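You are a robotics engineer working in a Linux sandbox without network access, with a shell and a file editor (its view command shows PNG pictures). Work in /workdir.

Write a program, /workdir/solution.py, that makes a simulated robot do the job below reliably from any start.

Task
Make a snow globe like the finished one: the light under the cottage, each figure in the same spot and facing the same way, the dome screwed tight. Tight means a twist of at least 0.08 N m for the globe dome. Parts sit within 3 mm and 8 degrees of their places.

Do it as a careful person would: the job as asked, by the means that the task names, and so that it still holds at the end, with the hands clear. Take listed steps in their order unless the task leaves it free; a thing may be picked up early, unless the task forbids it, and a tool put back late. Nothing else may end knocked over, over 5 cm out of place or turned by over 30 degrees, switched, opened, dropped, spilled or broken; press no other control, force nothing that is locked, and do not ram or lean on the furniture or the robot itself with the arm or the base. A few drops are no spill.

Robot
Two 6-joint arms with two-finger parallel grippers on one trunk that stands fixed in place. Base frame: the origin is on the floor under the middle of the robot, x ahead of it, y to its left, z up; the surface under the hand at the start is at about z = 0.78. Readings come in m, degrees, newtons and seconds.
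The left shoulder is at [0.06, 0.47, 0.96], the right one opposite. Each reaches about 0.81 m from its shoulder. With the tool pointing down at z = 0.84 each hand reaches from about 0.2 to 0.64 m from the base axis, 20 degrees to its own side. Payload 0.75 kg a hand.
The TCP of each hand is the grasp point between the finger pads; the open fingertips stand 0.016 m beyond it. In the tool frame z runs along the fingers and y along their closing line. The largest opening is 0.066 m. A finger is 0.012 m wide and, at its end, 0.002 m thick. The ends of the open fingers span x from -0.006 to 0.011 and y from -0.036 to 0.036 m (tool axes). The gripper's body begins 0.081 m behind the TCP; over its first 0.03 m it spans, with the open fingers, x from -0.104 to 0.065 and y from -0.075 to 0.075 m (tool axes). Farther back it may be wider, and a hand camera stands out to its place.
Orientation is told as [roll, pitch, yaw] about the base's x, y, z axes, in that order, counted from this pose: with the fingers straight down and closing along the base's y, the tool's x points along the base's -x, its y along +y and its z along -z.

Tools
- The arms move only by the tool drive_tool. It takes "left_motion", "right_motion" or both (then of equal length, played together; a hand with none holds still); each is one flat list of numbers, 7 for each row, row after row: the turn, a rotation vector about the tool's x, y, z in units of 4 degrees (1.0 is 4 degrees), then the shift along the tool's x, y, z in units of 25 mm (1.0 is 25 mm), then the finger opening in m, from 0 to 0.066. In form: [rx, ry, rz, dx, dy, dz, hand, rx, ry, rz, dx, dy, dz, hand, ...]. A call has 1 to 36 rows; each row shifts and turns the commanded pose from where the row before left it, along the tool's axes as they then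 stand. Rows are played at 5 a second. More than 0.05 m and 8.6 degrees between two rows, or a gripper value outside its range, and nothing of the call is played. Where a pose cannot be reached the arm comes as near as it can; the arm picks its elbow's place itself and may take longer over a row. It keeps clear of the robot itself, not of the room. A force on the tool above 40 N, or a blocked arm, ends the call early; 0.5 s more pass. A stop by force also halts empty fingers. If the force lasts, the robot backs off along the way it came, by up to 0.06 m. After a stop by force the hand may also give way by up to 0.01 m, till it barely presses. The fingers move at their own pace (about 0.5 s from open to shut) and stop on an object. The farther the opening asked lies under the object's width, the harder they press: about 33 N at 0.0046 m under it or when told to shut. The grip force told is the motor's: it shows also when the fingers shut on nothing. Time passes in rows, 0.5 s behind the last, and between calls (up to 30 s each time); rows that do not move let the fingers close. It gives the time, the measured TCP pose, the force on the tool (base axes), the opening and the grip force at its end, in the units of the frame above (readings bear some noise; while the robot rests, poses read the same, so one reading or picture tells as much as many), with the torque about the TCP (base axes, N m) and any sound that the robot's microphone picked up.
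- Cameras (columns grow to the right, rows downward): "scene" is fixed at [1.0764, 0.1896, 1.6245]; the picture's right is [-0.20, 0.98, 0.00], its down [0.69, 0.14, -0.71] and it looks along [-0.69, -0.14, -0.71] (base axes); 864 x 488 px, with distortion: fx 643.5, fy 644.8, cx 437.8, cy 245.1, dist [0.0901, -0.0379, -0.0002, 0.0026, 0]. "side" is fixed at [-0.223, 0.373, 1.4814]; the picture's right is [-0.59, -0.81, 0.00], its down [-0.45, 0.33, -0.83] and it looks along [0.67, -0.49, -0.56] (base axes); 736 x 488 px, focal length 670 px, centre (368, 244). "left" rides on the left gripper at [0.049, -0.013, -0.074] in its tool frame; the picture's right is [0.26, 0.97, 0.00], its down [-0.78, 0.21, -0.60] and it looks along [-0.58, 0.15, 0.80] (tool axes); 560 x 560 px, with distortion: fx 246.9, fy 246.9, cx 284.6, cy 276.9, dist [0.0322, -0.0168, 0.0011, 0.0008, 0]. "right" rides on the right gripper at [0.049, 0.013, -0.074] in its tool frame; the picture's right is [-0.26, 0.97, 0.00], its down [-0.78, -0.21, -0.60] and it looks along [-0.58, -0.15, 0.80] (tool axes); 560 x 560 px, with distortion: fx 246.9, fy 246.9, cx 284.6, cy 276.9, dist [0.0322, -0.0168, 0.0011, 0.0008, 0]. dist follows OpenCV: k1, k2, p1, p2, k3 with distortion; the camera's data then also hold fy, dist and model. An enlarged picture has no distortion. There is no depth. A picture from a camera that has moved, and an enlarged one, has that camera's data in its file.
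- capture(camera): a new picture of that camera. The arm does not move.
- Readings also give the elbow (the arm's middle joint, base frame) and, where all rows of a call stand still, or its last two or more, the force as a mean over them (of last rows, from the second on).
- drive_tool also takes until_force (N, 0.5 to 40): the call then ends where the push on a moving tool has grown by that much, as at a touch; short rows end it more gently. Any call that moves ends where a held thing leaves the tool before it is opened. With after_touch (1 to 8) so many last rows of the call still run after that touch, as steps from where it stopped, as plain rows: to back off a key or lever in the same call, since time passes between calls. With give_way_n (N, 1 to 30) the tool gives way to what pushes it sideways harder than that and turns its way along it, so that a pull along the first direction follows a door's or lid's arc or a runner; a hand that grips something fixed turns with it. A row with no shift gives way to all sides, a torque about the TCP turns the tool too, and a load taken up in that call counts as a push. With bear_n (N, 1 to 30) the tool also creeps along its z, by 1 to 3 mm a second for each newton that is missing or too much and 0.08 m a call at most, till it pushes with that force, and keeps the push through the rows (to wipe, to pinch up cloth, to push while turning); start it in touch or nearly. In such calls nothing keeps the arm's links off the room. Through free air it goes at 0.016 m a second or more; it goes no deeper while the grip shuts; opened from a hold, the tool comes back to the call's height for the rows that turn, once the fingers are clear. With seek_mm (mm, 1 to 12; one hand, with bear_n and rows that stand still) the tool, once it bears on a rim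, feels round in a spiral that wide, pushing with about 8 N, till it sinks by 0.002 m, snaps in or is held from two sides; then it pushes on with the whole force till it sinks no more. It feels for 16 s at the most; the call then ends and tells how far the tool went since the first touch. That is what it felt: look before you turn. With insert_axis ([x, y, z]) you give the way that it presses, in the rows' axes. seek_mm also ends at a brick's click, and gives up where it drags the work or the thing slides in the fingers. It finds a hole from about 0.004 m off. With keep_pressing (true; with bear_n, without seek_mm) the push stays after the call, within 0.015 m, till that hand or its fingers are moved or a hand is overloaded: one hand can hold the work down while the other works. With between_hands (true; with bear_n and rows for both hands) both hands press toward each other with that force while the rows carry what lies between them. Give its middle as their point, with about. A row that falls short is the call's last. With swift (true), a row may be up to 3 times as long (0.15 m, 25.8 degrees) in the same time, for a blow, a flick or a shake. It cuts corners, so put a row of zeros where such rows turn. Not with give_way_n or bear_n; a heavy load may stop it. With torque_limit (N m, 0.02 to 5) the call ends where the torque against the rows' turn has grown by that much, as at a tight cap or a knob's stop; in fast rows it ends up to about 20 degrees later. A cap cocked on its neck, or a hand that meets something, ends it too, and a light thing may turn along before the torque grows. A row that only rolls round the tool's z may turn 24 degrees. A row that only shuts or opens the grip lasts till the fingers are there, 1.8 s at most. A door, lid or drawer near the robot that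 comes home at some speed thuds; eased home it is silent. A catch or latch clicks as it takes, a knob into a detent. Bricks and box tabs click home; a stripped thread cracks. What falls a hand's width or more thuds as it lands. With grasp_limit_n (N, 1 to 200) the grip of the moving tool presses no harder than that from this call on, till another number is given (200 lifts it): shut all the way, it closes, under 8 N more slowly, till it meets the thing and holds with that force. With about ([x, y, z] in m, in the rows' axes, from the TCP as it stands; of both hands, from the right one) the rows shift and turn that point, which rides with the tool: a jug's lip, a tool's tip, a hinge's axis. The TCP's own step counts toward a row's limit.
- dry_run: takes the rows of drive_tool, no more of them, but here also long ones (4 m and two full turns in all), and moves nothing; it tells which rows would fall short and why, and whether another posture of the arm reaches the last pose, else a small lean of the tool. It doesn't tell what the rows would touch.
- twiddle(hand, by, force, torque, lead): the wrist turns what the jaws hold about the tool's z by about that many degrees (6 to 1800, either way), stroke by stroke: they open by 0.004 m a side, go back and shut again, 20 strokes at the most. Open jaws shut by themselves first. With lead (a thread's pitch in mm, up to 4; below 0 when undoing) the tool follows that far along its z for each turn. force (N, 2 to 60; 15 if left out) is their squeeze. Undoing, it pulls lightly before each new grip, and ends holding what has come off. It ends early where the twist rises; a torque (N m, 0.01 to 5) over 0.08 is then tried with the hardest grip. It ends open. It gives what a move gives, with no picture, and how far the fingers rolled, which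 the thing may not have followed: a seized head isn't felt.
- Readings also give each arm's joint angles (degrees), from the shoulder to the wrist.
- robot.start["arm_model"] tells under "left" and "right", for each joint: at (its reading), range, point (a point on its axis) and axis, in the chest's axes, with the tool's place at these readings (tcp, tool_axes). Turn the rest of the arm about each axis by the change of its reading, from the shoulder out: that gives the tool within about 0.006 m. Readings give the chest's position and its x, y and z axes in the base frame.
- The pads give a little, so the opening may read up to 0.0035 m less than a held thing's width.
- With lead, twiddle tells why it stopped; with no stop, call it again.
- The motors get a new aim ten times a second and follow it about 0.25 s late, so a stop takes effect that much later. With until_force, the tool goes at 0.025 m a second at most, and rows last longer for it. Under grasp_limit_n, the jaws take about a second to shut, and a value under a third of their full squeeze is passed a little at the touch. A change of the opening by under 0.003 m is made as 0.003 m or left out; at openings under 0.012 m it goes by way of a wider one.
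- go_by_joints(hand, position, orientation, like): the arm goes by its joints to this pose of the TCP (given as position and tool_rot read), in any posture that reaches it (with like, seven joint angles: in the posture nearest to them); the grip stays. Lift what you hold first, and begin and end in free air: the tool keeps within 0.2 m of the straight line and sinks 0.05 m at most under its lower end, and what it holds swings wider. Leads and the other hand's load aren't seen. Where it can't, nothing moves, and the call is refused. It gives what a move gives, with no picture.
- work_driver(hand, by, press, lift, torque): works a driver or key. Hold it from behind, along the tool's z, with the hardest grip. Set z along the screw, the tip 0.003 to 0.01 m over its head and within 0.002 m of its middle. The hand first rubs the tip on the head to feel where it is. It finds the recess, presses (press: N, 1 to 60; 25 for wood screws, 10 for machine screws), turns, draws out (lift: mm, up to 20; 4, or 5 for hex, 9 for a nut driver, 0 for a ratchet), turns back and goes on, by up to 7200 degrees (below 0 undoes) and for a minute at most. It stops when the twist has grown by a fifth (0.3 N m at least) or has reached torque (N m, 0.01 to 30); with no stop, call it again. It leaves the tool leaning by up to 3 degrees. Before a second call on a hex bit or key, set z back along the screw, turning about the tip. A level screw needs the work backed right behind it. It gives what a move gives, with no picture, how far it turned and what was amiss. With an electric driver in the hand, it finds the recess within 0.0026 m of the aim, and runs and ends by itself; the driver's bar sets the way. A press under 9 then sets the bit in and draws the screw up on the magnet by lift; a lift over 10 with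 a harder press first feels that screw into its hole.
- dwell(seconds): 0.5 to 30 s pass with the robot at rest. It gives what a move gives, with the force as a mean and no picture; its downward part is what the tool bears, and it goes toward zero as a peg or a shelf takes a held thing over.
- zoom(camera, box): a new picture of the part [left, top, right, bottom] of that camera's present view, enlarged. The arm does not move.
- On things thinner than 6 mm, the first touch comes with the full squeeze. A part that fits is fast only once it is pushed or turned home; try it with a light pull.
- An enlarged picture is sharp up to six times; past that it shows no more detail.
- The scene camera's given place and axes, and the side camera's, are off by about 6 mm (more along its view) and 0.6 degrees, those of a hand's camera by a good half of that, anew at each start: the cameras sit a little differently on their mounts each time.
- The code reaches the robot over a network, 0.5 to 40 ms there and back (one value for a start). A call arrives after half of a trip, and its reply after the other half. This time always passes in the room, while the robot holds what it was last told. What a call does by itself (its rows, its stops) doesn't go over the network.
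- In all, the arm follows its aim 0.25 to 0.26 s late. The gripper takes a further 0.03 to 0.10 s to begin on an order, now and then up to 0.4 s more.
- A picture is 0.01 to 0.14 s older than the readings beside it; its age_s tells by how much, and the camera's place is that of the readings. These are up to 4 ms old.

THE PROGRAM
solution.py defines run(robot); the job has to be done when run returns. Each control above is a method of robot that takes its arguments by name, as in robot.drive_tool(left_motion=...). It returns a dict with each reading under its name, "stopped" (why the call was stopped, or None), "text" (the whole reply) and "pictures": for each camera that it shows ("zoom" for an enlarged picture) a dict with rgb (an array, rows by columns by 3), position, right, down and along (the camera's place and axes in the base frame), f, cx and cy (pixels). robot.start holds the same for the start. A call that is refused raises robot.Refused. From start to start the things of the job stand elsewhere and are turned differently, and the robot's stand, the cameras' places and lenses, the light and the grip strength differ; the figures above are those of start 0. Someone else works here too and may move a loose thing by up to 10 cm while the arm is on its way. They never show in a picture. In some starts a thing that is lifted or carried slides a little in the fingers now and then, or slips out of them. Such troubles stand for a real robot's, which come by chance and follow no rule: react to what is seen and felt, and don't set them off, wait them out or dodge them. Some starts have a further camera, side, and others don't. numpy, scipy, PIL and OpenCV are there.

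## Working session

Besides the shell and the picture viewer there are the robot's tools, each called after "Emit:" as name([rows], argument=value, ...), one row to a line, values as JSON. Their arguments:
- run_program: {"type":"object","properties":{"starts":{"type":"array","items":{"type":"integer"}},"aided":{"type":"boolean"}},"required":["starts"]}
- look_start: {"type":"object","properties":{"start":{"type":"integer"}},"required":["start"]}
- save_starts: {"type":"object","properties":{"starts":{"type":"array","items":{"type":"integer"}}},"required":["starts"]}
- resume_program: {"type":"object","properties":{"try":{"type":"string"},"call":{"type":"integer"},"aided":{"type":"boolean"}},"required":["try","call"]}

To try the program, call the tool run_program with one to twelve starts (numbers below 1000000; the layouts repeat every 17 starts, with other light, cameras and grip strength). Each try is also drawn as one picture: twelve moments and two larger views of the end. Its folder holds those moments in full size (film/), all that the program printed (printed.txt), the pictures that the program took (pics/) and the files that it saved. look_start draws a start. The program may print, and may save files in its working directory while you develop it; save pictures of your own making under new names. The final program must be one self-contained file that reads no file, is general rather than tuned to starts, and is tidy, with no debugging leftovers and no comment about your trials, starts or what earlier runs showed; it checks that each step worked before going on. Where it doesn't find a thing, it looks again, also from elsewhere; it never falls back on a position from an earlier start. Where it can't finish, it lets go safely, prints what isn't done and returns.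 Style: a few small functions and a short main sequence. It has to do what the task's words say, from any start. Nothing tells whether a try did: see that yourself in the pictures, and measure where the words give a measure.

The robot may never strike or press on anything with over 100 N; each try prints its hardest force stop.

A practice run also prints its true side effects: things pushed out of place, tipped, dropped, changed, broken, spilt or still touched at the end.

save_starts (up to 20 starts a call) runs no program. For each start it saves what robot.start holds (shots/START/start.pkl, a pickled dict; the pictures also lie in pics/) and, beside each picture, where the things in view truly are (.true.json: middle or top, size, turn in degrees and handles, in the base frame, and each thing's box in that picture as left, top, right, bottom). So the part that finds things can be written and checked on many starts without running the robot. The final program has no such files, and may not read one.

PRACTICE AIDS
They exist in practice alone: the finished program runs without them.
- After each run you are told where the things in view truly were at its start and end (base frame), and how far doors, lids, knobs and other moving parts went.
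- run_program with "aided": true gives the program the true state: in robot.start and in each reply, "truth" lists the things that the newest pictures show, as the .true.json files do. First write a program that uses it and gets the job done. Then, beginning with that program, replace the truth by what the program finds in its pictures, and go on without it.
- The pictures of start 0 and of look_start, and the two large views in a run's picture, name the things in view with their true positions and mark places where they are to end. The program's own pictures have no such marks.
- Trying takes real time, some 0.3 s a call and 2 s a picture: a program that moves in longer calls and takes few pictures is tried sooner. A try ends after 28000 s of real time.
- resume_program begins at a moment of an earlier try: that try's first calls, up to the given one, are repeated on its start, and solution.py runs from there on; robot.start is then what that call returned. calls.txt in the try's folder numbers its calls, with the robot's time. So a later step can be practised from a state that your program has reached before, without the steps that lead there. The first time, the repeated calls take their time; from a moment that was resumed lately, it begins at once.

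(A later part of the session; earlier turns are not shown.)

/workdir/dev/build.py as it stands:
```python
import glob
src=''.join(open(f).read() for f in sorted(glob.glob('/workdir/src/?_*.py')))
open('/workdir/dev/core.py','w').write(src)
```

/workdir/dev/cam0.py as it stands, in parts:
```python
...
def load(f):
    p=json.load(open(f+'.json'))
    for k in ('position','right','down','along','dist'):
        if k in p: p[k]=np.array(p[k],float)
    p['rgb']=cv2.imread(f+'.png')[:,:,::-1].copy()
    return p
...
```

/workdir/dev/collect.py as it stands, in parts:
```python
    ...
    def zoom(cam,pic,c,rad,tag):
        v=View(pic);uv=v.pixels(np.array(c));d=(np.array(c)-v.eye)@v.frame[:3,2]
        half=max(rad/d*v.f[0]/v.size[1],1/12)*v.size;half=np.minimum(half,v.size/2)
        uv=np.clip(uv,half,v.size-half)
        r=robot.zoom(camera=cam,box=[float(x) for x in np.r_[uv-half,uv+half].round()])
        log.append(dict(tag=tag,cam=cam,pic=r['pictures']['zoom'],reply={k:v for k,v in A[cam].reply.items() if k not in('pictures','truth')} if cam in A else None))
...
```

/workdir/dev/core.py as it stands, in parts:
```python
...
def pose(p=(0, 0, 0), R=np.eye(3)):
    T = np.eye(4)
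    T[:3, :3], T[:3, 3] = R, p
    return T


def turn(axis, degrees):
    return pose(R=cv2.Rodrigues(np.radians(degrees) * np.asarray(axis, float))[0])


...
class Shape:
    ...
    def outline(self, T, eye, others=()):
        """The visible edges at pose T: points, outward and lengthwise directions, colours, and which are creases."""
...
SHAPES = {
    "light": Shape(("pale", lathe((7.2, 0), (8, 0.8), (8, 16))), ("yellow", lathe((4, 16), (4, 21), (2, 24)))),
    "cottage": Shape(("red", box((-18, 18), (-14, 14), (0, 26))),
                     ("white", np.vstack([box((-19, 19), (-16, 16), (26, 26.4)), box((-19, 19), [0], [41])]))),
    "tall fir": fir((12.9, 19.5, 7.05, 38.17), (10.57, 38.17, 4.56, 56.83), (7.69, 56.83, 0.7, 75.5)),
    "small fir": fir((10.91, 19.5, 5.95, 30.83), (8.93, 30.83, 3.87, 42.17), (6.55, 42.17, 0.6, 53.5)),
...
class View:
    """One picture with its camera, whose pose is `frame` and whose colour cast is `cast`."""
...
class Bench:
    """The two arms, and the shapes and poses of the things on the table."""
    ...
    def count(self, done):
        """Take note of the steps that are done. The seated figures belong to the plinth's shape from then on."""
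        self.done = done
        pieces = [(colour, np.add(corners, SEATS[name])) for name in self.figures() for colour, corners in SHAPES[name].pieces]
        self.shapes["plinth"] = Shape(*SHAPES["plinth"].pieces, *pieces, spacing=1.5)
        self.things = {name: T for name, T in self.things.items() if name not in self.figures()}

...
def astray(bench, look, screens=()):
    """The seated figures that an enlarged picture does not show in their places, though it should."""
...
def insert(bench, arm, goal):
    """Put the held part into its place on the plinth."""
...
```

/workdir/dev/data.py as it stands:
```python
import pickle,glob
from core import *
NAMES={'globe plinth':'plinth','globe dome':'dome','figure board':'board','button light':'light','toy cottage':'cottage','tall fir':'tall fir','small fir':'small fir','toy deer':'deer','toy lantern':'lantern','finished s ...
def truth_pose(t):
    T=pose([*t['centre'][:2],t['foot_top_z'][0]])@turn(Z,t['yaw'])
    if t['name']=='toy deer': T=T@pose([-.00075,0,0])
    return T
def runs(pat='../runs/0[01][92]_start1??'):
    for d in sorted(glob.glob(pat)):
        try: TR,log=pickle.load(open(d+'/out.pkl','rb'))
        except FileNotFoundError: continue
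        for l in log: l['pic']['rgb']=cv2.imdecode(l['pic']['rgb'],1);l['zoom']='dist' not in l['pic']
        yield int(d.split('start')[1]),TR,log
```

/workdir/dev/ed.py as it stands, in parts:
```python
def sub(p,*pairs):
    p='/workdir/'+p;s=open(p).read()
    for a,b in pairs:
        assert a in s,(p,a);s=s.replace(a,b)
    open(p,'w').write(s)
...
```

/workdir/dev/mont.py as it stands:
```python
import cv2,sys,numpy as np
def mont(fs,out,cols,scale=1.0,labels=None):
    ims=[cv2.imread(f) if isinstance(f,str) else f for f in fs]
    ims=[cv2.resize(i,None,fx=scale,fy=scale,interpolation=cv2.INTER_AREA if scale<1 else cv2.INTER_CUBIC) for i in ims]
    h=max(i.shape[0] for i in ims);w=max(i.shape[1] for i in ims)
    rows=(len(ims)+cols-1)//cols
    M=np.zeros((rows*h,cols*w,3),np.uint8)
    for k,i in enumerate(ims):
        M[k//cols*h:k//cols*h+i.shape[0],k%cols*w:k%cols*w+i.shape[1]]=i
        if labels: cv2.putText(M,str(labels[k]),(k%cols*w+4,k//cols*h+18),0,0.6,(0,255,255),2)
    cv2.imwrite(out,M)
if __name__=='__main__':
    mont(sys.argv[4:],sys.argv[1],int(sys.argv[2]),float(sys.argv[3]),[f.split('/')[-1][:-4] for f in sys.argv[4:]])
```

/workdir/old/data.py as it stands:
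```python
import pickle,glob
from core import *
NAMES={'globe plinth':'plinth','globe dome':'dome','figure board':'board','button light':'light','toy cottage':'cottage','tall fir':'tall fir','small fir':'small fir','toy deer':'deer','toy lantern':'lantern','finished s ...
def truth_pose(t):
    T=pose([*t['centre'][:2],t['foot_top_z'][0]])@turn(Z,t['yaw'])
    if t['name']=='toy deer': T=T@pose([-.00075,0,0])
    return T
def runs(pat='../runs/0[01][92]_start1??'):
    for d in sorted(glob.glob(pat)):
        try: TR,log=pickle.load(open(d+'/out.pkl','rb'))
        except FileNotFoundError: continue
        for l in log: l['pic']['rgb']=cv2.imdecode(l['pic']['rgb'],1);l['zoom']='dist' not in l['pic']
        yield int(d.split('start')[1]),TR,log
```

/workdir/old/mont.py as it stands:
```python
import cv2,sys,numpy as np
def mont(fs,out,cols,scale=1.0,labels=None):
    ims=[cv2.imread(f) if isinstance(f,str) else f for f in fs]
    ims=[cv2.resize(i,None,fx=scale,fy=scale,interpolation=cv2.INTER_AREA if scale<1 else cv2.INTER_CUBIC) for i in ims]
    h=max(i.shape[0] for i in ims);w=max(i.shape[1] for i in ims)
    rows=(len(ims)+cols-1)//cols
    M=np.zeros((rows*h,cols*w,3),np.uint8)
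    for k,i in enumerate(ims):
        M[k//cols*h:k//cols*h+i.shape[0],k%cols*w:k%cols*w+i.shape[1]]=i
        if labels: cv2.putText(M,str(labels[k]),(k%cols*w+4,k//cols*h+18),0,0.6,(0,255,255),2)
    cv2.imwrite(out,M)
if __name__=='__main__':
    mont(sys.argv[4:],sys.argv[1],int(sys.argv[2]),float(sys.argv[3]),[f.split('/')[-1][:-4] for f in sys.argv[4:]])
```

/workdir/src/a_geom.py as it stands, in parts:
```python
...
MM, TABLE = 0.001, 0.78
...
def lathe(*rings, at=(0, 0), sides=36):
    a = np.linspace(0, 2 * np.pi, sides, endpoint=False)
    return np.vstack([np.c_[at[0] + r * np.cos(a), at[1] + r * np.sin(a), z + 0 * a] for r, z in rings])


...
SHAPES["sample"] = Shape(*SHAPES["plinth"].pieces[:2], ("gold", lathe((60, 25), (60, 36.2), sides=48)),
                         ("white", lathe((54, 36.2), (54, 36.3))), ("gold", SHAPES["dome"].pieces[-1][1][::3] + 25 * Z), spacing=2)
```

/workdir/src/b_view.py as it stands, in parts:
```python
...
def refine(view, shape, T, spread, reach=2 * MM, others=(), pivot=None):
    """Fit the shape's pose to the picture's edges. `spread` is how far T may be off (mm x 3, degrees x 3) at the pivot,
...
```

View /workdir/m1.png

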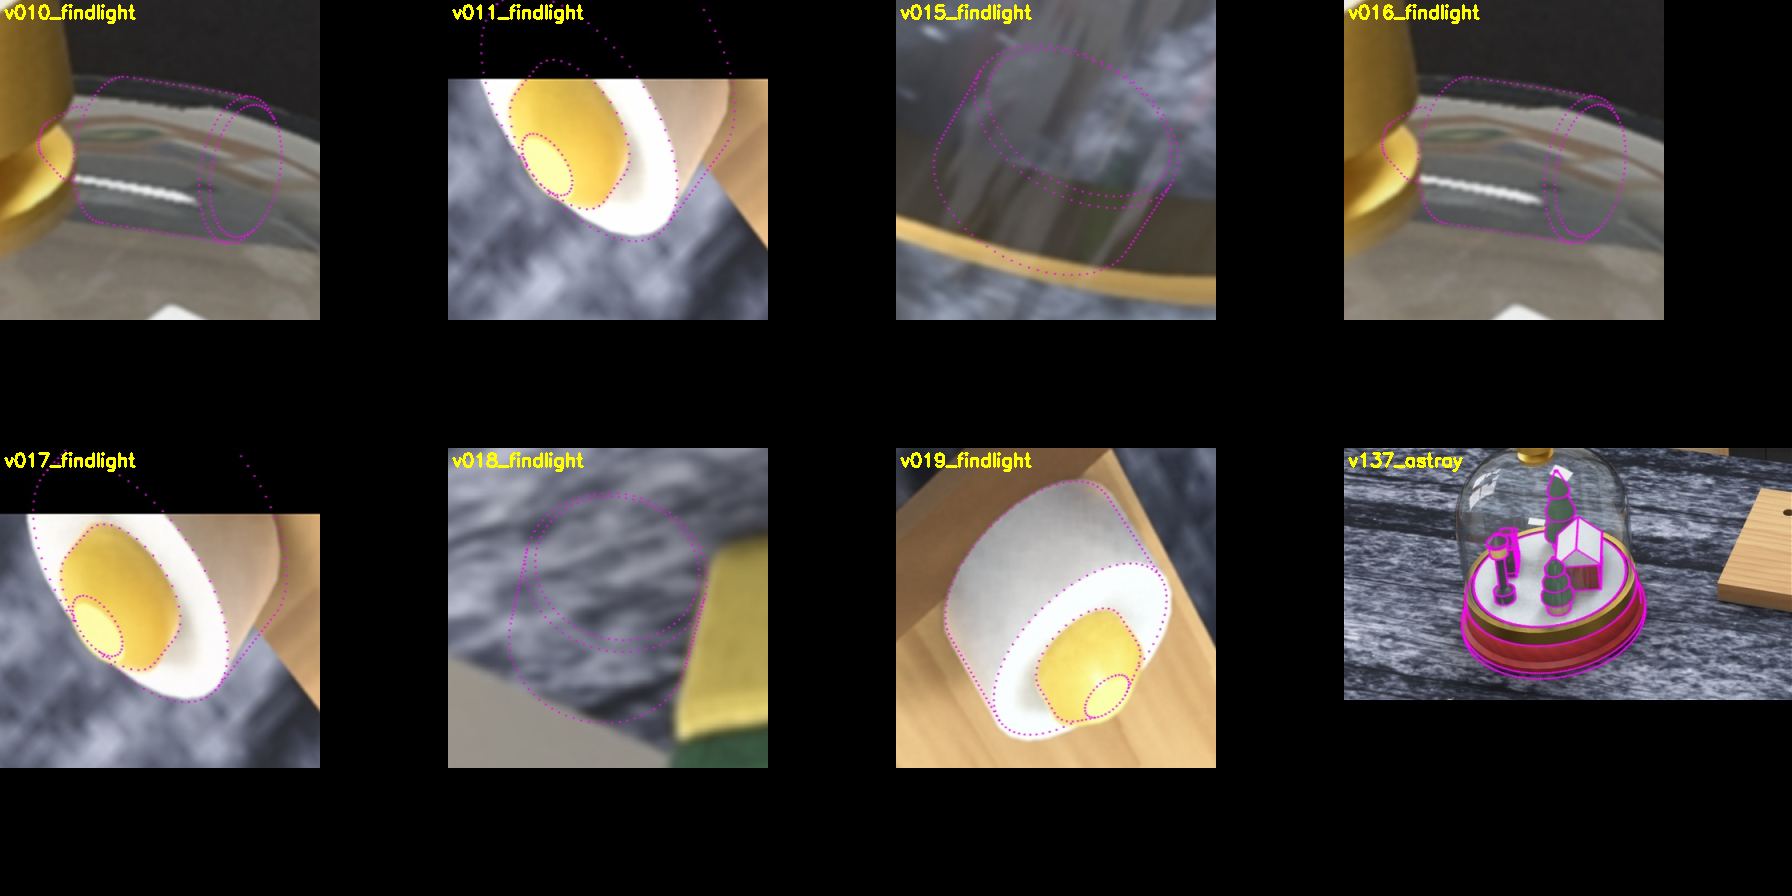

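```bash
cd /workdir && sed -n '186,204p;240,270p' runs/080_start317/calls.txt | tr '\n' ';'; echo; cat dev/probe.py | head -30; sed 's/  */ /g' runs/081_start317/log.txt | grep -E "==|gap" | cut -c1-200
```

```text
186 341.8 s drive_tool;187 344.2 s drive_tool;188 347.1 s drive_tool;189 353.1 s drive_tool;190 353.2 s capture;191 353.5 s zoom;192 359.7 s drive_tool;193 361.0 s drive_tool;194 361.1 s zoom;195 363.3 s drive_tool;196 363.3 s zoom;197 364.7 s drive_tool;198 364.7 s zoom;199 365.9 s zoom;200 370.7 s zoom;201 376.2 s drive_tool;202 376.2 s capture;203 376.5 s zoom;204 382.9 s drive_tool;240 441.5 s drive_tool;241 446.7 s drive_tool;242 446.8 s capture;243 447.1 s zoom;244 453.1 s drive_tool;245 453.1 s zoom;246 454.4 s drive_tool;247 458.1 s drive_tool;248 458.2 s zoom;249 459.8 s drive_tool;250 462.2 s drive_tool;251 464.5 s drive_tool;252 465.3 s drive_tool;253 466.5 s drive_tool;254 469.6 s drive_tool;255 475.0 s drive_tool;256 475.1 s capture;257 475.3 s zoom;258 481.0 s drive_tool;259 482.4 s drive_tool;260 482.4 s zoom;261 483.8 s drive_tool;262 483.8 s zoom;263 485.2 s drive_tool;264 485.2 s zoom;265 486.3 s zoom;266 487.6 s zoom;267 491.9 s drive_tool;268 491.9 s capture;269 492.2 s zoom;270 499.7 s drive_tool;
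import numpy as np, cv2
def show(robot,tag,r=None):
    z = robot.zoom(camera="scene", box=[490, 150, 640, 300])
    cv2.imwrite(f"probe_{tag}.png", z["pictures"]["zoom"]["rgb"][..., ::-1])
    r=r or z
    T={t['name']:t for t in z['truth']}
    f=lambda n:(T[n]['centre'],T[n]['yaw'],T[n]['tilt'],T[n]['foot_top_z'][0]) if n in T else None
    print(tag,'pos',r['right_position'],'F',r['right_ft_force'],'Tq',r['right_torque'],'gap',r['right_grip_width'],r['right_finger_force'],'\n    pl',f('globe plinth'),'dome',f('globe dome'),'cot',f('toy cottage')[2:], [l for l in r['text'].split('\n') if 'sound' in l or 'heard' in l])
def still(w,n=3): return [0,0,0,0,0,0,w]*n
 9 == light left lean [20.0 19.0] w 0.016 from [0.243, 0.286, 0.78] to seat 0.2s
 40 == light left lean [20.0 19.0] w 0.016 from [0.243, 0.286, 0.78] to seat 0.1s
 58 gap 14.3 F 28.0 miss [-0.7 0.5 -1.2] trim [ 0.4 -1.1 1.2]
 123 == cottage left lean [20.0 20.0] w 0.031 from [0.358, 0.128, 0.796] to seat 0.6s
 152 gap 30.5 F 27.7 miss [ 0.4 0.0 -1.3] trim [ 1.3 -1.9 3.0]
 197 == deer left lean [19.0 20.0] w 0.008 from [0.308, 0.159, 0.786] to seat 0.5s
 221 gap 7.6 F 27.5 miss [ 0.5 -0.5 -0.3] trim [ 1.4 -4.9 4.7]
 268 == small fir left lean [29.0 30.0] w 0.0218 from [0.495, 0.168, 0.78] to [0.463, -0.029, 0.78] 2.6s
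 297 gap 20.2 F 28.5 miss [ 1.0 -1.1 1.2] trim [ 3.0 -1.9 5.7]
 332 == small fir right lean [10.0 10.0] w 0.0218 from [0.463, -0.029, 0.78] to seat 0.3s
 356 == small fir right lean [10.0 10.0] w 0.0218 from [0.463, -0.029, 0.78] to seat 0.3s
 383 gap 20.2 F 28.2 miss [1.5 1.8 2.6] trim [-0.2 1.9 8.4]
 433 == lantern left lean [19.0 20.0] w 0.014 from [0.378, 0.215, 0.786] to seat 0.1s
 451 gap 12.3 F 27.9 miss [ 0.2 -0.4 1.1] trim [ 1.7 -2.0 2.8]
 500 == tall fir left lean [20.0 20.0] w 0.0258 from [0.259, 0.155, 0.78] to seat 0.3s
 519 gap 24.6 F 27.6 miss [-0.1 -0.6 0.8] trim [ 0.0 -2.1 1.7]
 593 == dome right lean [11.0 10.0] w 0.0262 from [0.381, -0.203, 0.781] to seat 0.2s
 610 gap 24.6 F 28.2 miss [ 0.4 -0.0 -0.6] trim [-1.1 0.8 1.5]
 694 gap 24.6 F 27.8 miss [-0.7 0.8 -0.5] trim [0.2 1.7 4.3]
 746 gap 24.4 F 28.4 miss [ 0.1 -0.5 1.0] trim [0.0 2.2 5.2]
 792 gap 24.6 F 27.7 miss [-0.1 0.6 -1.2] trim [-0.3 1.6 6.6]
```

```bash
cd /workdir && cat > solution.py <<'E'
import sys
sys.path.insert(0,'/workdir/dev')
import data
import cv2
def run(robot):
    s=robot.start
    print({k:v for k,v in s.items() if k.startswith('left_')}, s['stopped'])
    r=robot.capture(camera='left'); cv2.imwrite('p_left.png', r['pictures']['left']['rgb'][...,::-1])
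    z=robot.zoom(camera='scene', box=[380,220,640,400]); cv2.imwrite('p_scene.png', z['pictures']['zoom']['rgb'][...,::-1])
    for t in z['truth']:
        if t['name'] in ('toy lantern','figure board','tall fir'): print(t['name'],t['centre'],t['yaw'],t['tilt'])
E
```

```text
(no output)
```

Emit:
resume_program(try="080_start317", call=251, aided=true)

```text
start 317: the program ran to its end; ended at 465 s after 2 calls; force stops 0; side effects: none; picture: runs/082_start317/film.png
truly, at the start (base frame, m): globe plinth middle [0.352, -0.047, 0.798], turned -79.0 degrees; button light middle [0.253, 0.275, 0.792], turned -45.0 degrees; toy cottage middle [0.363, 0.119, 0.816], turned -133.0 degrees; tall fir middle [0.266, 0.146, 0.818], turned 27.0 degrees; small fir middle [0.499, 0.159, 0.807], turned -56.0 degrees; toy deer middle [0.315, 0.149, 0.81], turned -90.0 degrees; toy lantern middle [0.385, 0.205, 0.819], turned -90.0 degrees; globe dome middle [0.379, -0.213, 0.85], turned 11.0 degrees; figure board middle [0.35, 0.15, 0.788], turned -90.0 degrees; clear wrapper middle [0.587, 0.072, 0.785], its own corners [[0.553, 0.076, 0.78], [0.561, 0.051, 0.78], [0.62, 0.075, 0.78], [0.615, 0.089, 0.781]], 72% lying open; paste spatula middle [0.676, -0.006, 0.787], turned -147.0 degrees; finished snow globe middle [0.412, -0.396, 0.863], turned -81.0 degrees; small sorting dish middle [0.625, -0.19, 0.793], turned -90.0 degrees; soft dusting brush middle [0.524, -0.31, 0.785], turned -87.0 degrees; flat paintbrush middle [0.559, -0.3, 0.785], turned -82.0 degrees; fine paintbrush middle [0.65, 0.05, 0.783], turned 23.0 degrees
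truly, at the end (base frame, m): globe plinth middle [0.352, -0.047, 0.798], turned -79.0 degrees; button light middle [0.373, -0.043, 0.817], turned 40.0 degrees; toy cottage middle [0.373, -0.043, 0.832], turned -79.0 degrees; tall fir middle [0.266, 0.146, 0.818], turned 27.0 degrees; small fir middle [0.367, -0.081, 0.833], turned -12.0 degrees; toy deer middle [0.322, -0.04, 0.83], turned -78.0 degrees; toy lantern middle [0.386, 0.203, 0.819], turned -90.0 degrees; globe dome middle [0.379, -0.213, 0.85], turned 11.0 degrees; figure board middle [0.351, 0.148, 0.788], turned -90.0 degrees; clear wrapper middle [0.587, 0.072, 0.785], its own corners [[0.553, 0.076, 0.78], [0.561, 0.051, 0.78], [0.62, 0.075, 0.78], [0.615, 0.089, 0.781]], 72% lying open; fox card middle [0.579, 0.377, 0.781], turned -48.0 degrees; frosted paper sprig middle [0.604, 0.401, 0.78], turned 45.0 degrees; paper deer cutout middle [0.627, 0.382, 0.781], turned 23.0 degrees; finished snow globe middle [0.412, -0.396, 0.863], turned -81.0 degrees; fine paintbrush middle [0.65, 0.05, 0.783], turned 23.0 degrees; Christmas frame middle [0.707, 0.222, 0.794], turned -86.0 degrees
{'left_position': [0.3906, 0.2057, 0.8222], 'left_tool_rot': [1.3, -21.4, -120.2], 'left_ft_force': [0.8, -0.6, 6.4], 'left_torque': [0.15, 0.35, -0.21], 'left_grip_width': 0.0263, 'left_finger_force': 0.0, 'left_joint angles': [28.8, 26.2, 0.0, 104.2, 27.4, 52.2, -108.7], 'left_elbow': [0.223, 0.38, 1.2028]} None
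tall fir [0.266, 0.146, 0.818] 27.0 0
toy lantern [0.386, 0.203, 0.819] -90.0 0
figure board [0.351, 0.148, 0.788] -90.0 0
```

Emit:
resume_program(try="080_start317", call=252, aided=true)

```text
start 317: the program ran to its end; ended at 465 s after 2 calls; force stops 1, the hardest at 40 N; side effects: none; picture: runs/083_start317/film.png
truly, at the start (base frame, m): globe plinth middle [0.352, -0.047, 0.798], turned -79.0 degrees; button light middle [0.253, 0.275, 0.792], turned -45.0 degrees; toy cottage middle [0.363, 0.119, 0.816], turned -133.0 degrees; tall fir middle [0.266, 0.146, 0.818], turned 27.0 degrees; small fir middle [0.499, 0.159, 0.807], turned -56.0 degrees; toy deer middle [0.315, 0.149, 0.81], turned -90.0 degrees; toy lantern middle [0.385, 0.205, 0.819], turned -90.0 degrees; globe dome middle [0.379, -0.213, 0.85], turned 11.0 degrees; figure board middle [0.35, 0.15, 0.788], turned -90.0 degrees; clear wrapper middle [0.587, 0.072, 0.785], its own corners [[0.553, 0.076, 0.78], [0.561, 0.051, 0.78], [0.62, 0.075, 0.78], [0.615, 0.089, 0.781]], 72% lying open; paste spatula middle [0.676, -0.006, 0.787], turned -147.0 degrees; finished snow globe middle [0.412, -0.396, 0.863], turned -81.0 degrees; small sorting dish middle [0.625, -0.19, 0.793], turned -90.0 degrees; soft dusting brush middle [0.524, -0.31, 0.785], turned -87.0 degrees; flat paintbrush middle [0.559, -0.3, 0.785], turned -82.0 degrees; fine paintbrush middle [0.65, 0.05, 0.783], turned 23.0 degrees
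truly, at the end (base frame, m): globe plinth middle [0.352, -0.047, 0.798], turned -79.0 degrees; toy cottage middle [0.373, -0.043, 0.832], turned -79.0 degrees; tall fir middle [0.266, 0.146, 0.818], turned 27.0 degrees; small fir middle [0.367, -0.081, 0.833], turned -12.0 degrees; toy deer middle [0.322, -0.04, 0.83], turned -78.0 degrees; toy lantern middle [0.386, 0.203, 0.819], turned -88.0 degrees; globe dome middle [0.379, -0.213, 0.85], turned 11.0 degrees; figure board middle [0.351, 0.148, 0.788], turned -90.0 degrees; clear wrapper middle [0.587, 0.072, 0.785], its own corners [[0.553, 0.076, 0.78], [0.561, 0.051, 0.78], [0.62, 0.075, 0.78], [0.615, 0.089, 0.781]], 72% lying open; fox card middle [0.579, 0.377, 0.781], turned -48.0 degrees; frosted paper sprig middle [0.604, 0.401, 0.78], turned 45.0 degrees; paper deer cutout middle [0.627, 0.382, 0.781], turned 23.0 degrees; finished snow globe middle [0.412, -0.396, 0.863], turned -81.0 degrees; fine paintbrush middle [0.65, 0.05, 0.783], turned 23.0 degrees; Christmas frame middle [0.707, 0.222, 0.794], turned -86.0 degrees; paper hat cutout middle [0.576, 0.478, 0.781], turned 101.0 degrees
{'left_position': [0.3918, 0.2062, 0.8245], 'left_tool_rot': [1.5, -21.2, -120.3], 'left_ft_force': [-6.9, 4.1, 1.3], 'left_mean force': [0.93, -0.19, 8.63], 'left_torque': [-0.11, -0.27, 0.11], 'left_grip_width': 0.0126, 'left_finger_force': 0.2, 'left_joint angles': [28.7, 25.9, 0.0, 104.1, 27.2, 52.2, -108.6], 'left_elbow': [0.2221, 0.381, 1.2039]} stopped in row 1 (left hand): the force on the tool passed its limit at 40 N (the readings are from after the stop); the commanded pose is now the measured one
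tall fir [0.266, 0.146, 0.818] 27.0 0
toy lantern [0.386, 0.203, 0.819] -88.0 0
figure board [0.351, 0.148, 0.788] -90.0 0
```

```bash
cd /workdir && cp dev/core.py solution.py; python3 dev/mont.py m1.png 2 0.9 runs/082_start317/p_left.png runs/082_start317/p_scene.png runs/083_start317/p_left.png runs/083_start317/p_scene.png
```

```text
(no output)
```

View /workdir/m1.png

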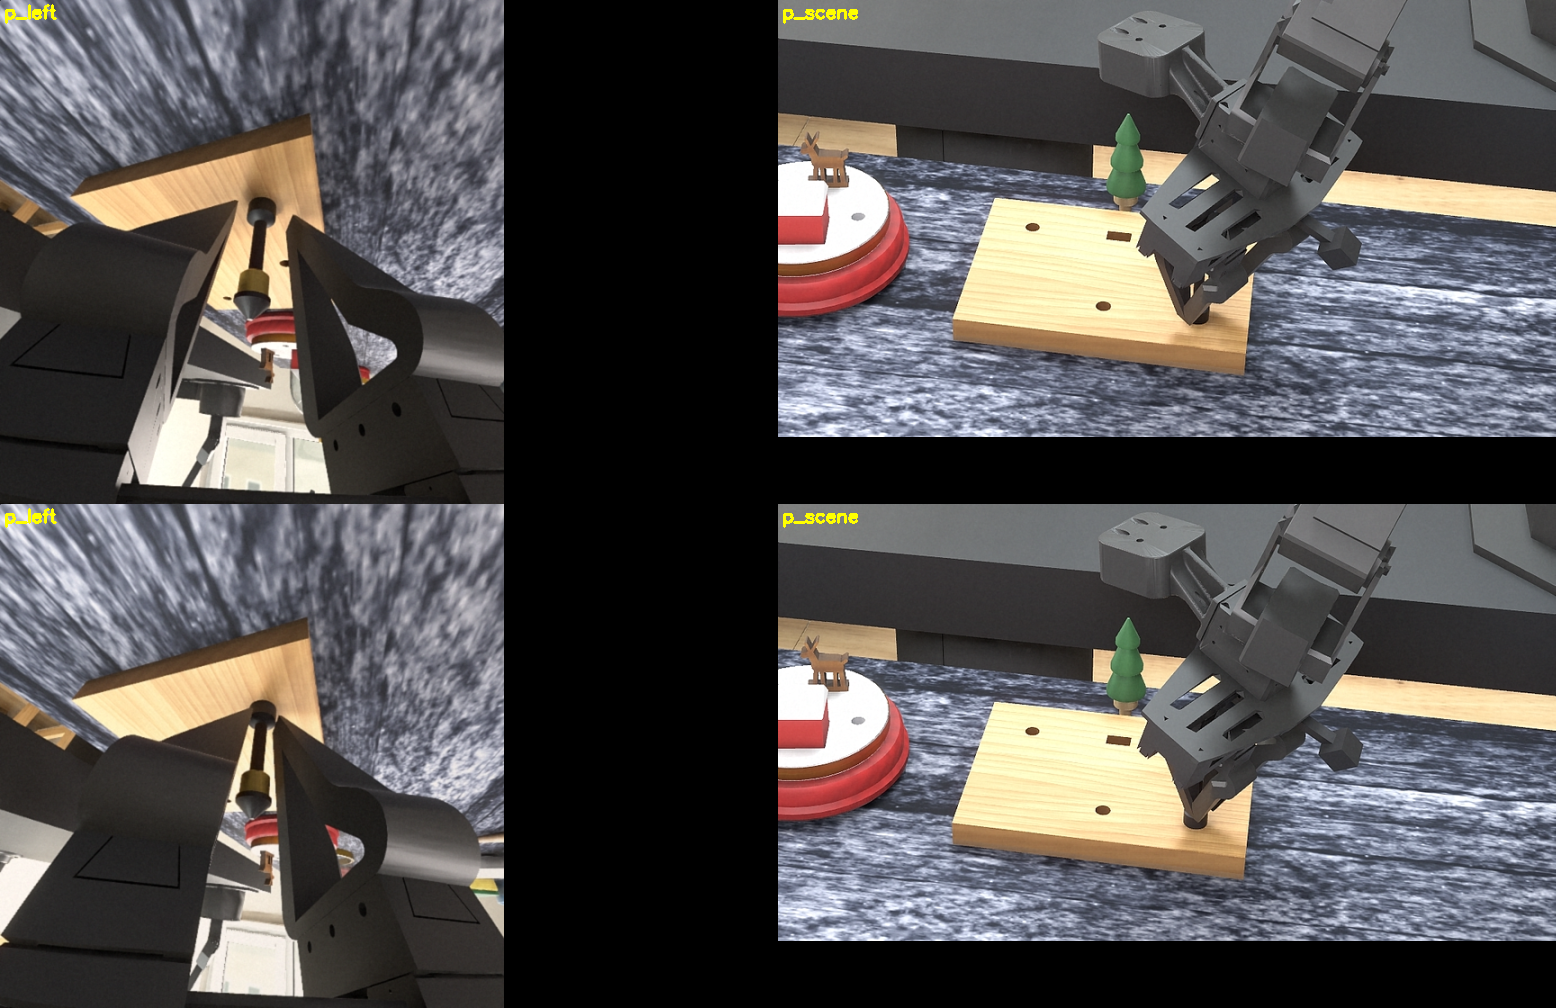

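```bash
cd /workdir/dev && cat > t61.py <<'E'
import sys,glob,pickle,core,dv
from core import *
for folder in sys.argv[1:]:
    cps=sorted(glob.glob(f'../runs/{folder}/cp*.pkl'),key=lambda f:int(f.split('cp')[-1][:-4]))
    st=pickle.load(open(cps[-1],'rb'))
    b=Bench.__new__(Bench);b.shapes=dict(SHAPES);b.things={};b.count(st['seated']);b.things=st['things']
    f=sorted(glob.glob(f'../runs/{folder}/pics/*zoom*.png'),key=lambda f:int(f.split('/')[-1].split('_')[0]))[-1]
    view=View(dv.load(f[:-4]))
    old=core.refine
    def spy(view,shape,T,spread,reach,others):
        r=old(view,shape,T,spread,reach,others);nm={id(v):k for k,v in SHAPES.items()}.get(id(shape),'all')
        o=shape.outline(T,view.eye,others);w=shape.outline(T,view.eye)
        print(nm,'share %.2f'%r[1],'in view %.2f'%(len(o[0])/len(w[0])),'silhouette %d/%d'%((~o[4]).sum(),(~w[4]).sum()));return r
    core.refine=spy
    print(folder,f,astray(b,lambda *a:view));core.refine=old
    cv2.imwrite('m1.png',dv.load(f[:-4])['rgb'][...,::-1])
E
python3 t61.py 081_start317 081_start318; grep -h "CHECK" ../runs/07[5-9]_*/log.txt ../runs/06[89]_*/log.txt ../runs/07[0-4]_*/log.txt 2>/dev/null | grep tal | awk '$4<0.6' | cut -c1-100 | tail -30
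```

```text
all share 0.52 in view 0.89 silhouette 1062/1158
cottage share 0.79 in view 0.78 silhouette 239/329
deer share 0.53 in view 0.58 silhouette 199/347
small fir share 0.40 in view 0.87 silhouette 247/277
lantern share 0.61 in view 0.80 silhouette 229/301
tall fir share 0.59 in view 0.90 silhouette 329/359
081_start317 ../runs/081_start317/pics/490_zoom.png set()
all share 0.47 in view 0.92 silhouette 1035/1101
cottage share 0.85 in view 0.69 silhouette 173/311
deer share 0.22 in view 0.73 silhouette 181/288
small fir share 0.51 in view 0.88 silhouette 242/270
lantern share 0.72 in view 0.91 silhouette 268/298
tall fir share 0.41 in view 0.69 silhouette 243/355
081_start318 ../runs/081_start318/pics/716_zoom.png {'deer'}
  926  v123 CHECK 0.55 cot74 dee57 sma62 lan72 tal40  3s
 1095  v140 CHECK 0.47 cot77 dee45 sma42 lan42 tal55  3s
 1275  v135 CHECK 0.52 cot78 dee59 sma54 lan70 tal46  4s
  726  v91 CHECK 0.59 cot72 dee60 sma84 lan75 tal84  1s
  999  v113 CHECK 0.49 cot70 dee45 sma51 lan55 tal60  3s
  727  v1 CHECK 0.57 cot68 dee47 sma84 lan71 tal84  1s
 1040  v115 CHECK 0.55 cot76 dee57 sma72 lan78 tal41  3s
  915  v115 CHECK 0.52 cot76 dee39 sma46 lan69 tal67  3s
  851  v120 CHECK 0.52 cot79 dee38 sma35 lan49 tal64  3s
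  880  v106 CHECK 0.47 cot71 dee43 sma47 lan61 tal69  3s
 1141  v149 CHECK 0.49 cot73 dee35 sma62 lan52 tal34  3s
  797  v99 CHECK 0.48 cot67 dee53 sma36 lan73 tal63  3s
  866  v114 CHECK 0.50 cot82 dee65 sma36 lan84 tal48  4s
  734  v94 CHECK 0.54 cot75 dee54 sma51 lan57 tal74  3s
  588  v14 CHECK 0.53 cot76 dee57 sma50 lan62 tal71  3s
  563  v12 CHECK 0.53 cot76 dee54 sma50 lan60 tal74  3s
  619  v18 CHECK 0.50 cot76 dee53 sma50 lan61 tal74  3s
  702  v31 CHECK 0.48 cot77 dee50 sma44 lan63 tal75  3s
```

View /workdir/dev/m1.png

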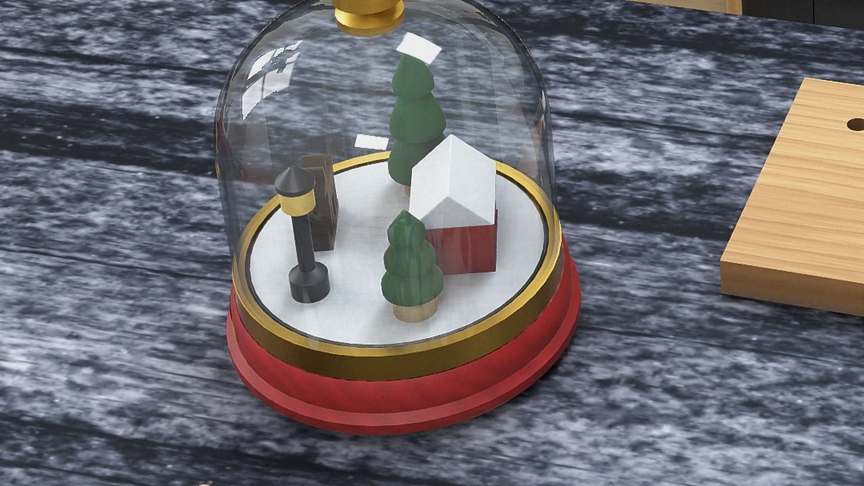

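```bash
cd /workdir && grep -H "MISSED" runs/*/log.txt | sed 's/  */ /g' | cut -c1-160 | tail -20; cd dev; cat > t62.py <<'E'
"""scores through the glass at wrong poses (figure shifted / turned), to see what a displaced figure would give"""
import sys,glob,pickle,core,dv
from core import *
for folder in sys.argv[1:]:
    cps=sorted(glob.glob(f'../runs/{folder}/cp*.pkl'),key=lambda f:int(f.split('cp')[-1][:-4]))
    st=pickle.load(open(cps[-1],'rb'))
    b=Bench.__new__(Bench);b.shapes=dict(SHAPES);b.things={};b.count(st['seated']);b.things=st['things']
    f=sorted(glob.glob(f'../runs/{folder}/pics/*zoom*.png'),key=lambda f:int(f.split('/')[-1].split('_')[0]))[-1]
    view=View(dv.load(f[:-4]));old=core.refine
    def spy(view,shape,T,spread,reach,others):
        r=old(view,shape,T,spread,reach,others);nm={id(v):k for k,v in SHAPES.items()}.get(id(shape),'all')
        if nm!='all': print(nm,'%.2f'%r[1],'| 12 mm off:',*['%.2f'%old(view,shape,pose(turn(Z,a)[:3,0]*.012)@T,spread,reach,others)[1] for a in range(0,360,45)])
        return r
    core.refine=spy;astray(b,lambda *a:view);core.refine=old
E
python3 t62.py 081_start317 081_start318
```

```text
runs/065_start234/log.txt: 709 v1 CHECK 0.56 cot87 dee74 sma81 lan84 tal2 MISSED {'tall fir'} 1s
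runs/065_start234/log.txt: 720 v4 CHECK 0.59 cot83 dee73 sma74 lan83 tal3 MISSED {'tall fir'} 1s
runs/066_start305/log.txt: 948 v2 CHECK 0.18 cot8 dee9 sma8 lan60 tal5 MISSED {'small fir', 'deer', 'cottage', 'tall fir'} 3s
runs/067_start305/log.txt: 948 v2 CHECK 0.38 cot4 dee36 sma60 lan57 tal41 MISSED {'cottage'} 4s
runs/075_start33/log.txt: 734 v86 CHECK 0.52 cot87 dee79 sma82 lan3 MISSED {'lantern'} 1s
runs/075_start33/log.txt: 746 v89 CHECK 0.61 cot83 dee76 sma79 lan8 MISSED {'lantern'} 1s
runs/081_start318/log.txt: 1166 v137 CHECK 0.47 cot85 dee21 sma52 lan72 tal42 MISSED {'deer'} 3s
cottage 0.79 | 12 mm off: 0.12 0.12 0.43 0.11 0.18 0.07 0.27 0.04
deer 0.53 | 12 mm off: 0.12 0.18 0.11 0.12 0.19 0.14 0.15 0.09
small fir 0.40 | 12 mm off: 0.06 0.07 0.05 0.06 0.08 0.06 0.08 0.08
lantern 0.61 | 12 mm off: 0.09 0.08 0.06 0.09 0.11 0.10 0.10 0.06
tall fir 0.59 | 12 mm off: 0.12 0.09 0.09 0.08 0.08 0.08 0.08 0.07
cottage 0.85 | 12 mm off: 0.08 0.14 0.10 0.15 0.13 0.11 0.08 0.06
deer 0.22 | 12 mm off: 0.12 0.08 0.05 0.06 0.05 0.06 0.08 0.06
small fir 0.51 | 12 mm off: 0.08 0.09 0.06 0.07 0.09 0.07 0.09 0.07
lantern 0.72 | 12 mm off: 0.08 0.20 0.10 0.10 0.17 0.15 0.11 0.13
tall fir 0.41 | 12 mm off: 0.05 0.14 0.05 0.06 0.06 0.06 0.04 0.04
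```

```bash
cd /workdir && grep -n "< 0.24\|0.17 if through_glass\|^def support\|^SHAPES\[\"sample\"\]" src/?_*.py && cat dev/ed.py
```

```text
src/a_geom.py:192:SHAPES["sample"] = Shape(*SHAPES["plinth"].pieces[:2], ("gold", lathe((60, 25), (60, 36.2), sides=48)),
src/b_view.py:158:def support(view, shape, T, others=()):
src/f_bench.py:254:        if in_view > 0.3 and refine(view, part, seat, (0.5, 0.5, 0.5, 0.7, 0.7, 2), MM, others)[1] < 0.24:
src/g_skills.py:16:    if share < (0.17 if through_glass else 0.25):
def sub(p,*pairs):
    p='/workdir/'+p;s=open(p).read()
    for a,b in pairs:
        assert a in s,(p,a);s=s.replace(a,b)
    open(p,'w').write(s)
def cut(p,a,b,new):
    p='/workdir/'+p;s=open(p).read();i=s.index(a);j=s.index(b,i) if b else len(s)
    open(p,'w').write(s[:i]+new+s[j:])
```

```bash
cd /workdir/dev && cat > /tmp/e.py <<'E'
from ed import *
sub('src/b_view.py',('def support(view, shape, T, others=()):','''def seen(share, through_glass):
    """Whether so much of an outline was found that the thing counts as seen."""
    return share >= (0.17 if through_glass else 0.25)


def support(view, shape, T, others=()):'''))
sub('src/f_bench.py',('''        if in_view > 0.3 and refine(view, part, seat, (0.5, 0.5, 0.5, 0.7, 0.7, 2), MM, others)[1] < 0.24:
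''','''        share = refine(view, part, seat, (0.5, 0.5, 0.5, 0.7, 0.7, 2), MM, others)[1]
        if in_view > 0.3 and not seen(share, "dome" in bench.done):
'''))
sub('src/g_skills.py',('    if share < (0.17 if through_glass else 0.25):','    if not seen(share, through_glass):'))
sub('src/a_geom.py',('''("white", lathe((54, 36.2), (54, 36.3))), ("gold", SHAPES["dome"]''','''("white", lathe((54, 36.2), (54, 36.3))),
                         ("gold", SHAPES["dome"]'''))
E
PYTHONPATH=.:$PYTHONPATH python3 /tmp/e.py && cd .. && python3 dev/build.py && diff dev/sol_080.py dev/core.py; cp dev/core.py solution.py && cp dev/core.py dev/sol_084.py && cd dev && python3 t61.py 081_start318 | tail -1; rm -f ../m1.png
```

```text
193c193,194
<                          ("white", lathe((54, 36.2), (54, 36.3))), ("gold", SHAPES["dome"].pieces[-1][1][::3] + 25 * Z), spacing=2)
---
>                          ("white", lathe((54, 36.2), (54, 36.3))),
>                          ("gold", SHAPES["dome"].pieces[-1][1][::3] + 25 * Z), spacing=2)
350a352,356
> def seen(share, through_glass):
>     """Whether so much of an outline was found that the thing counts as seen."""
>     return share >= (0.17 if through_glass else 0.25)
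> 
> 
1040c1046,1047
<         if in_view > 0.3 and refine(view, part, seat, (0.5, 0.5, 0.5, 0.7, 0.7, 2), MM, others)[1] < 0.24:
---
>         share = refine(view, part, seat, (0.5, 0.5, 0.5, 0.7, 0.7, 2), MM, others)[1]
>         if in_view > 0.3 and not seen(share, "dome" in bench.done):
1058c1065
<     if share < (0.17 if through_glass else 0.25):
---
>     if not seen(share, through_glass):
081_start318 ../runs/081_start318/pics/716_zoom.png set()
```

Emit:
run_program(starts=[319,320,321,322])

```text
start 319: the program ran to its end; ended at 736 s after 453 calls; force stops 0; side effects: none; picture: runs/084_start319/film.png
truly, at the start (base frame, m): globe plinth middle [0.426, -0.14, 0.798], turned -96.0 degrees; button light middle [0.461, 0.07, 0.792], turned 81.0 degrees; toy cottage middle [0.326, 0.154, 0.816], turned -50.0 degrees; tall fir middle [0.297, -0.098, 0.818], turned 131.0 degrees; small fir middle [0.499, 0.086, 0.807], turned -79.0 degrees; toy deer middle [0.3, 0.071, 0.81], turned -91.0 degrees; toy lantern middle [0.372, 0.125, 0.819], turned -91.0 degrees; globe dome middle [0.352, -0.317, 0.85], turned 123.0 degrees; figure board middle [0.335, 0.071, 0.788], turned -91.0 degrees; fox card middle [0.579, 0.277, 0.781], turned -48.0 degrees; frosted paper sprig middle [0.604, 0.301, 0.78], turned 45.0 degrees; paper hat cutout middle [0.576, 0.378, 0.781], turned 101.0 degrees; paper deer cutout middle [0.627, 0.282, 0.781], turned 23.0 degrees; paper baubles cutout middle [0.627, 0.357, 0.782], turned -131.0 degrees; plywood sledge shape middle [0.611, 0.392, 0.783], turned 70.0 degrees; paper leaf middle [0.658, 0.3, 0.781], turned -129.0 degrees
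truly, at the end (base frame, m): globe plinth middle [0.426, -0.141, 0.798], turned -96.0 degrees; button light middle [0.447, -0.143, 0.817], turned 167.0 degrees; toy cottage middle [0.447, -0.143, 0.832], turned -96.0 degrees; tall fir middle [0.438, -0.106, 0.844], turned 101.0 degrees; small fir middle [0.43, -0.177, 0.833], turned -96.0 degrees; toy deer middle [0.399, -0.125, 0.83], turned -95.0 degrees; toy lantern middle [0.394, -0.159, 0.839], turned -132.0 degrees; globe dome middle [0.426, -0.141, 0.876], turned 60.0 degrees; finished snow globe middle [0.367, -0.493, 0.863], turned -85.0 degrees; soft dusting brush middle [0.524, -0.41, 0.785], turned -87.0 degrees; flat paintbrush middle [0.559, -0.4, 0.785], turned -82.0 degrees; foam tape roll middle [0.599, 0.46, 0.785], turned -90.0 degrees; greeting card middle [0.58, 0.63, 0.78], turned -84.0 degrees; paper hat cutout middle [0.576, 0.378, 0.781], turned 101.0 degrees; plywood sledge shape middle [0.611, 0.392, 0.783], turned 70.0 degrees; paper poinsettia middle [0.614, 0.395, 0.78], turned 63.0 degrees
The snow globe is finished.

start 320: the program ran to its end; ended at 872 s after 467 calls; force stops 0; side effects: none; picture: runs/084_start320/film.png
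truly, at the start (base frame, m): globe plinth middle [0.356, -0.158, 0.798], turned 21.0 degrees; button light middle [0.473, 0.054, 0.792], turned -164.0 degrees; toy cottage middle [0.451, 0.126, 0.8], turned -129.0 degrees; tall fir middle [0.369, 0.047, 0.824], turned -98.0 degrees; small fir middle [0.452, -0.016, 0.807], turned 90.0 degrees; toy deer middle [0.3, 0.056, 0.81], turned -98.0 degrees; toy lantern middle [0.377, 0.101, 0.819], turned -98.0 degrees; globe dome middle [0.335, -0.32, 0.85], turned -90.0 degrees; figure board middle [0.335, 0.052, 0.788], turned -98.0 degrees; fox card middle [0.579, 0.277, 0.781], turned -48.0 degrees; frosted paper sprig middle [0.604, 0.301, 0.78], turned 45.0 degrees; paper deer cutout middle [0.627, 0.282, 0.781], turned 23.0 degrees; paper hat cutout middle [0.576, 0.378, 0.781], turned 101.0 degrees; clear wrapper middle [0.587, -0.028, 0.785], its own corners [[0.553, -0.024, 0.78], [0.561, -0.049, 0.78], [0.62, -0.025, 0.78], [0.615, -0.011, 0.781]], 72% lying open; paper baubles cutout middle [0.627, 0.357, 0.782], turned -131.0 degrees; paste spatula middle [0.676, -0.106, 0.787], turned -147.0 degrees
truly, at the end (base frame, m): globe plinth middle [0.356, -0.156, 0.798], turned 20.0 degrees; button light middle [0.35, -0.136, 0.817], turned -146.0 degrees; toy cottage middle [0.349, -0.136, 0.832], turned 20.0 degrees; tall fir middle [0.319, -0.161, 0.844], turned -119.0 degrees; small fir middle [0.388, -0.136, 0.833], turned -112.0 degrees; toy deer middle [0.353, -0.187, 0.83], turned 20.0 degrees; toy lantern middle [0.387, -0.177, 0.839], turned 138.0 degrees; globe dome middle [0.356, -0.156, 0.876], turned -146.0 degrees; finished snow globe middle [0.365, -0.48, 0.863], turned -76.0 degrees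; soft dusting brush middle [0.524, -0.41, 0.785], turned -87.0 degrees; foam tape roll middle [0.599, 0.459, 0.785], turned -90.0 degrees; flat paintbrush middle [0.559, -0.4, 0.785], turned -82.0 degrees; greeting card middle [0.58, 0.63, 0.78], turned -84.0 degrees; paper hat cutout middle [0.576, 0.378, 0.781], turned 101.0 degrees; plywood sledge shape middle [0.611, 0.392, 0.783], turned 70.0 degrees; paper poinsettia middle [0.614, 0.395, 0.78], turned 63.0 degrees
The snow globe is finished.

start 321: the program ran to its end; ended at 999 s after 546 calls; force stops 0; side effects: none; picture: runs/084_start321/film.png
truly, at the start (base frame, m): globe plinth middle [0.383, -0.142, 0.798], turned -91.0 degrees; button light middle [0.261, 0.12, 0.792], turned 39.0 degrees; toy cottage middle [0.313, 0.229, 0.795], turned 1.0 degrees; tall fir middle [0.463, 0.027, 0.818], turned -100.0 degrees; small fir middle [0.27, -0.05, 0.807], turned 103.0 degrees; toy deer middle [0.319, 0.07, 0.81], turned -92.0 degrees; toy lantern middle [0.391, 0.123, 0.819], turned -92.0 degrees; globe dome middle [0.368, -0.324, 0.85], turned 132.0 degrees; figure board middle [0.354, 0.069, 0.788], turned -92.0 degrees; clear wrapper middle [0.587, -0.028, 0.785], its own corners [[0.553, -0.024, 0.78], [0.561, -0.049, 0.78], [0.62, -0.025, 0.78], [0.615, -0.011, 0.781]], 72% lying open; fox card middle [0.579, 0.277, 0.781], turned -48.0 degrees; paste spatula middle [0.676, -0.106, 0.787], turned -147.0 degrees; frosted paper sprig middle [0.604, 0.301, 0.78], turned 45.0 degrees; paper deer cutout middle [0.627, 0.282, 0.781], turned 23.0 degrees; fine paintbrush middle [0.65, -0.05, 0.783], turned 23.0 degrees; small sorting dish middle [0.625, -0.29, 0.793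], turned -90.0 degrees
truly, at the end (base frame, m): globe plinth middle [0.384, -0.141, 0.798], turned -91.0 degrees; button light middle [0.405, -0.141, 0.817], turned -2.0 degrees; toy cottage middle [0.405, -0.141, 0.832], turned -91.0 degrees; tall fir middle [0.393, -0.106, 0.844], turned -167.0 degrees; small fir middle [0.391, -0.177, 0.833], turned 119.0 degrees; toy deer middle [0.356, -0.127, 0.83], turned -91.0 degrees; toy lantern middle [0.354, -0.162, 0.839], turned -28.0 degrees; globe dome middle [0.384, -0.141, 0.876], turned 82.0 degrees; finished snow globe middle [0.38, -0.497, 0.863], turned -87.0 degrees; soft dusting brush middle [0.524, -0.41, 0.785], turned -87.0 degrees; foam tape roll middle [0.599, 0.459, 0.785], turned -90.0 degrees; greeting card middle [0.58, 0.63, 0.78], turned -84.0 degrees; flat paintbrush middle [0.559, -0.4, 0.785], turned -82.0 degrees; paper hat cutout middle [0.576, 0.378, 0.781], turned 101.0 degrees; plywood sledge shape middle [0.611, 0.392, 0.783], turned 70.0 degrees; paper poinsettia middle [0.614, 0.395, 0.78], turned 63.0 degrees
The snow globe is finished.

start 322: the program ran to its end; ended at 1030 s after 615 calls; force stops 0; side effects: none; picture: runs/084_start322/film.png
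truly, at the start (base frame, m): globe plinth middle [0.337, -0.065, 0.798], turned 102.0 degrees; button light middle [0.409, 0.109, 0.792], turned -25.0 degrees; toy cottage middle [0.276, 0.155, 0.795], turned -171.0 degrees; tall fir middle [0.5, 0.067, 0.818], turned -114.0 degrees; small fir middle [0.263, 0.264, 0.807], turned 59.0 degrees; toy deer middle [0.325, 0.202, 0.81], turned -90.0 degrees; toy lantern middle [0.394, 0.258, 0.819], turned -90.0 degrees; globe dome middle [0.351, -0.227, 0.85], turned -96.0 degrees; figure board middle [0.36, 0.203, 0.788], turned -90.0 degrees; clear wrapper middle [0.587, 0.072, 0.785], its own corners [[0.553, 0.076, 0.78], [0.561, 0.052, 0.78], [0.62, 0.075, 0.78], [0.615, 0.089, 0.781]], 72% lying open; paste spatula middle [0.676, -0.006, 0.787], turned -147.0 degrees; fox card middle [0.579, 0.377, 0.781], turned -48.0 degrees; fine paintbrush middle [0.65, 0.05, 0.783], turned 23.0 degrees; paper hat cutout middle [0.576, 0.478, 0.781], turned 101.0 degrees; frosted paper sprig middle [0.604, 0.401, 0.78], turned 45.0 degrees; small sorting dish middle [0.625, -0.19, 0.793], turned -90.0 degrees
truly, at the end (base frame, m): globe plinth middle [0.334, -0.067, 0.798], turned 105.0 degrees; button light middle [0.314, -0.073, 0.817], turned -122.0 degrees; toy cottage middle [0.313, -0.073, 0.832], turned 105.0 degrees; tall fir middle [0.337, -0.103, 0.844], turned -86.0 degrees; small fir middle [0.317, -0.035, 0.833], turned 150.0 degrees; toy deer middle [0.365, -0.072, 0.83], turned 105.0 degrees; toy lantern middle [0.357, -0.038, 0.839], turned -91.0 degrees; globe dome middle [0.334, -0.067, 0.876], turned -172.0 degrees; finished snow globe middle [0.344, -0.396, 0.863], turned -105.0 degrees; paper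 hat cutout middle [0.576, 0.478, 0.781], turned 101.0 degrees; foam tape roll middle [0.599, 0.56, 0.785], turned -90.0 degrees; plywood sledge shape middle [0.611, 0.492, 0.783], turned 70.0 degrees; paper poinsettia middle [0.614, 0.495, 0.78], turned 63.0 degrees; fox card middle [0.579, 0.377, 0.781], turned -48.0 degrees; soft dusting brush middle [0.524, -0.31, 0.785], turned -87.0 degrees; paper baubles cutout middle [0.627, 0.457, 0.782], turned -131.0 degrees
Trying again: the right arm was stopped: out of reach
The snow globe is finished.
```

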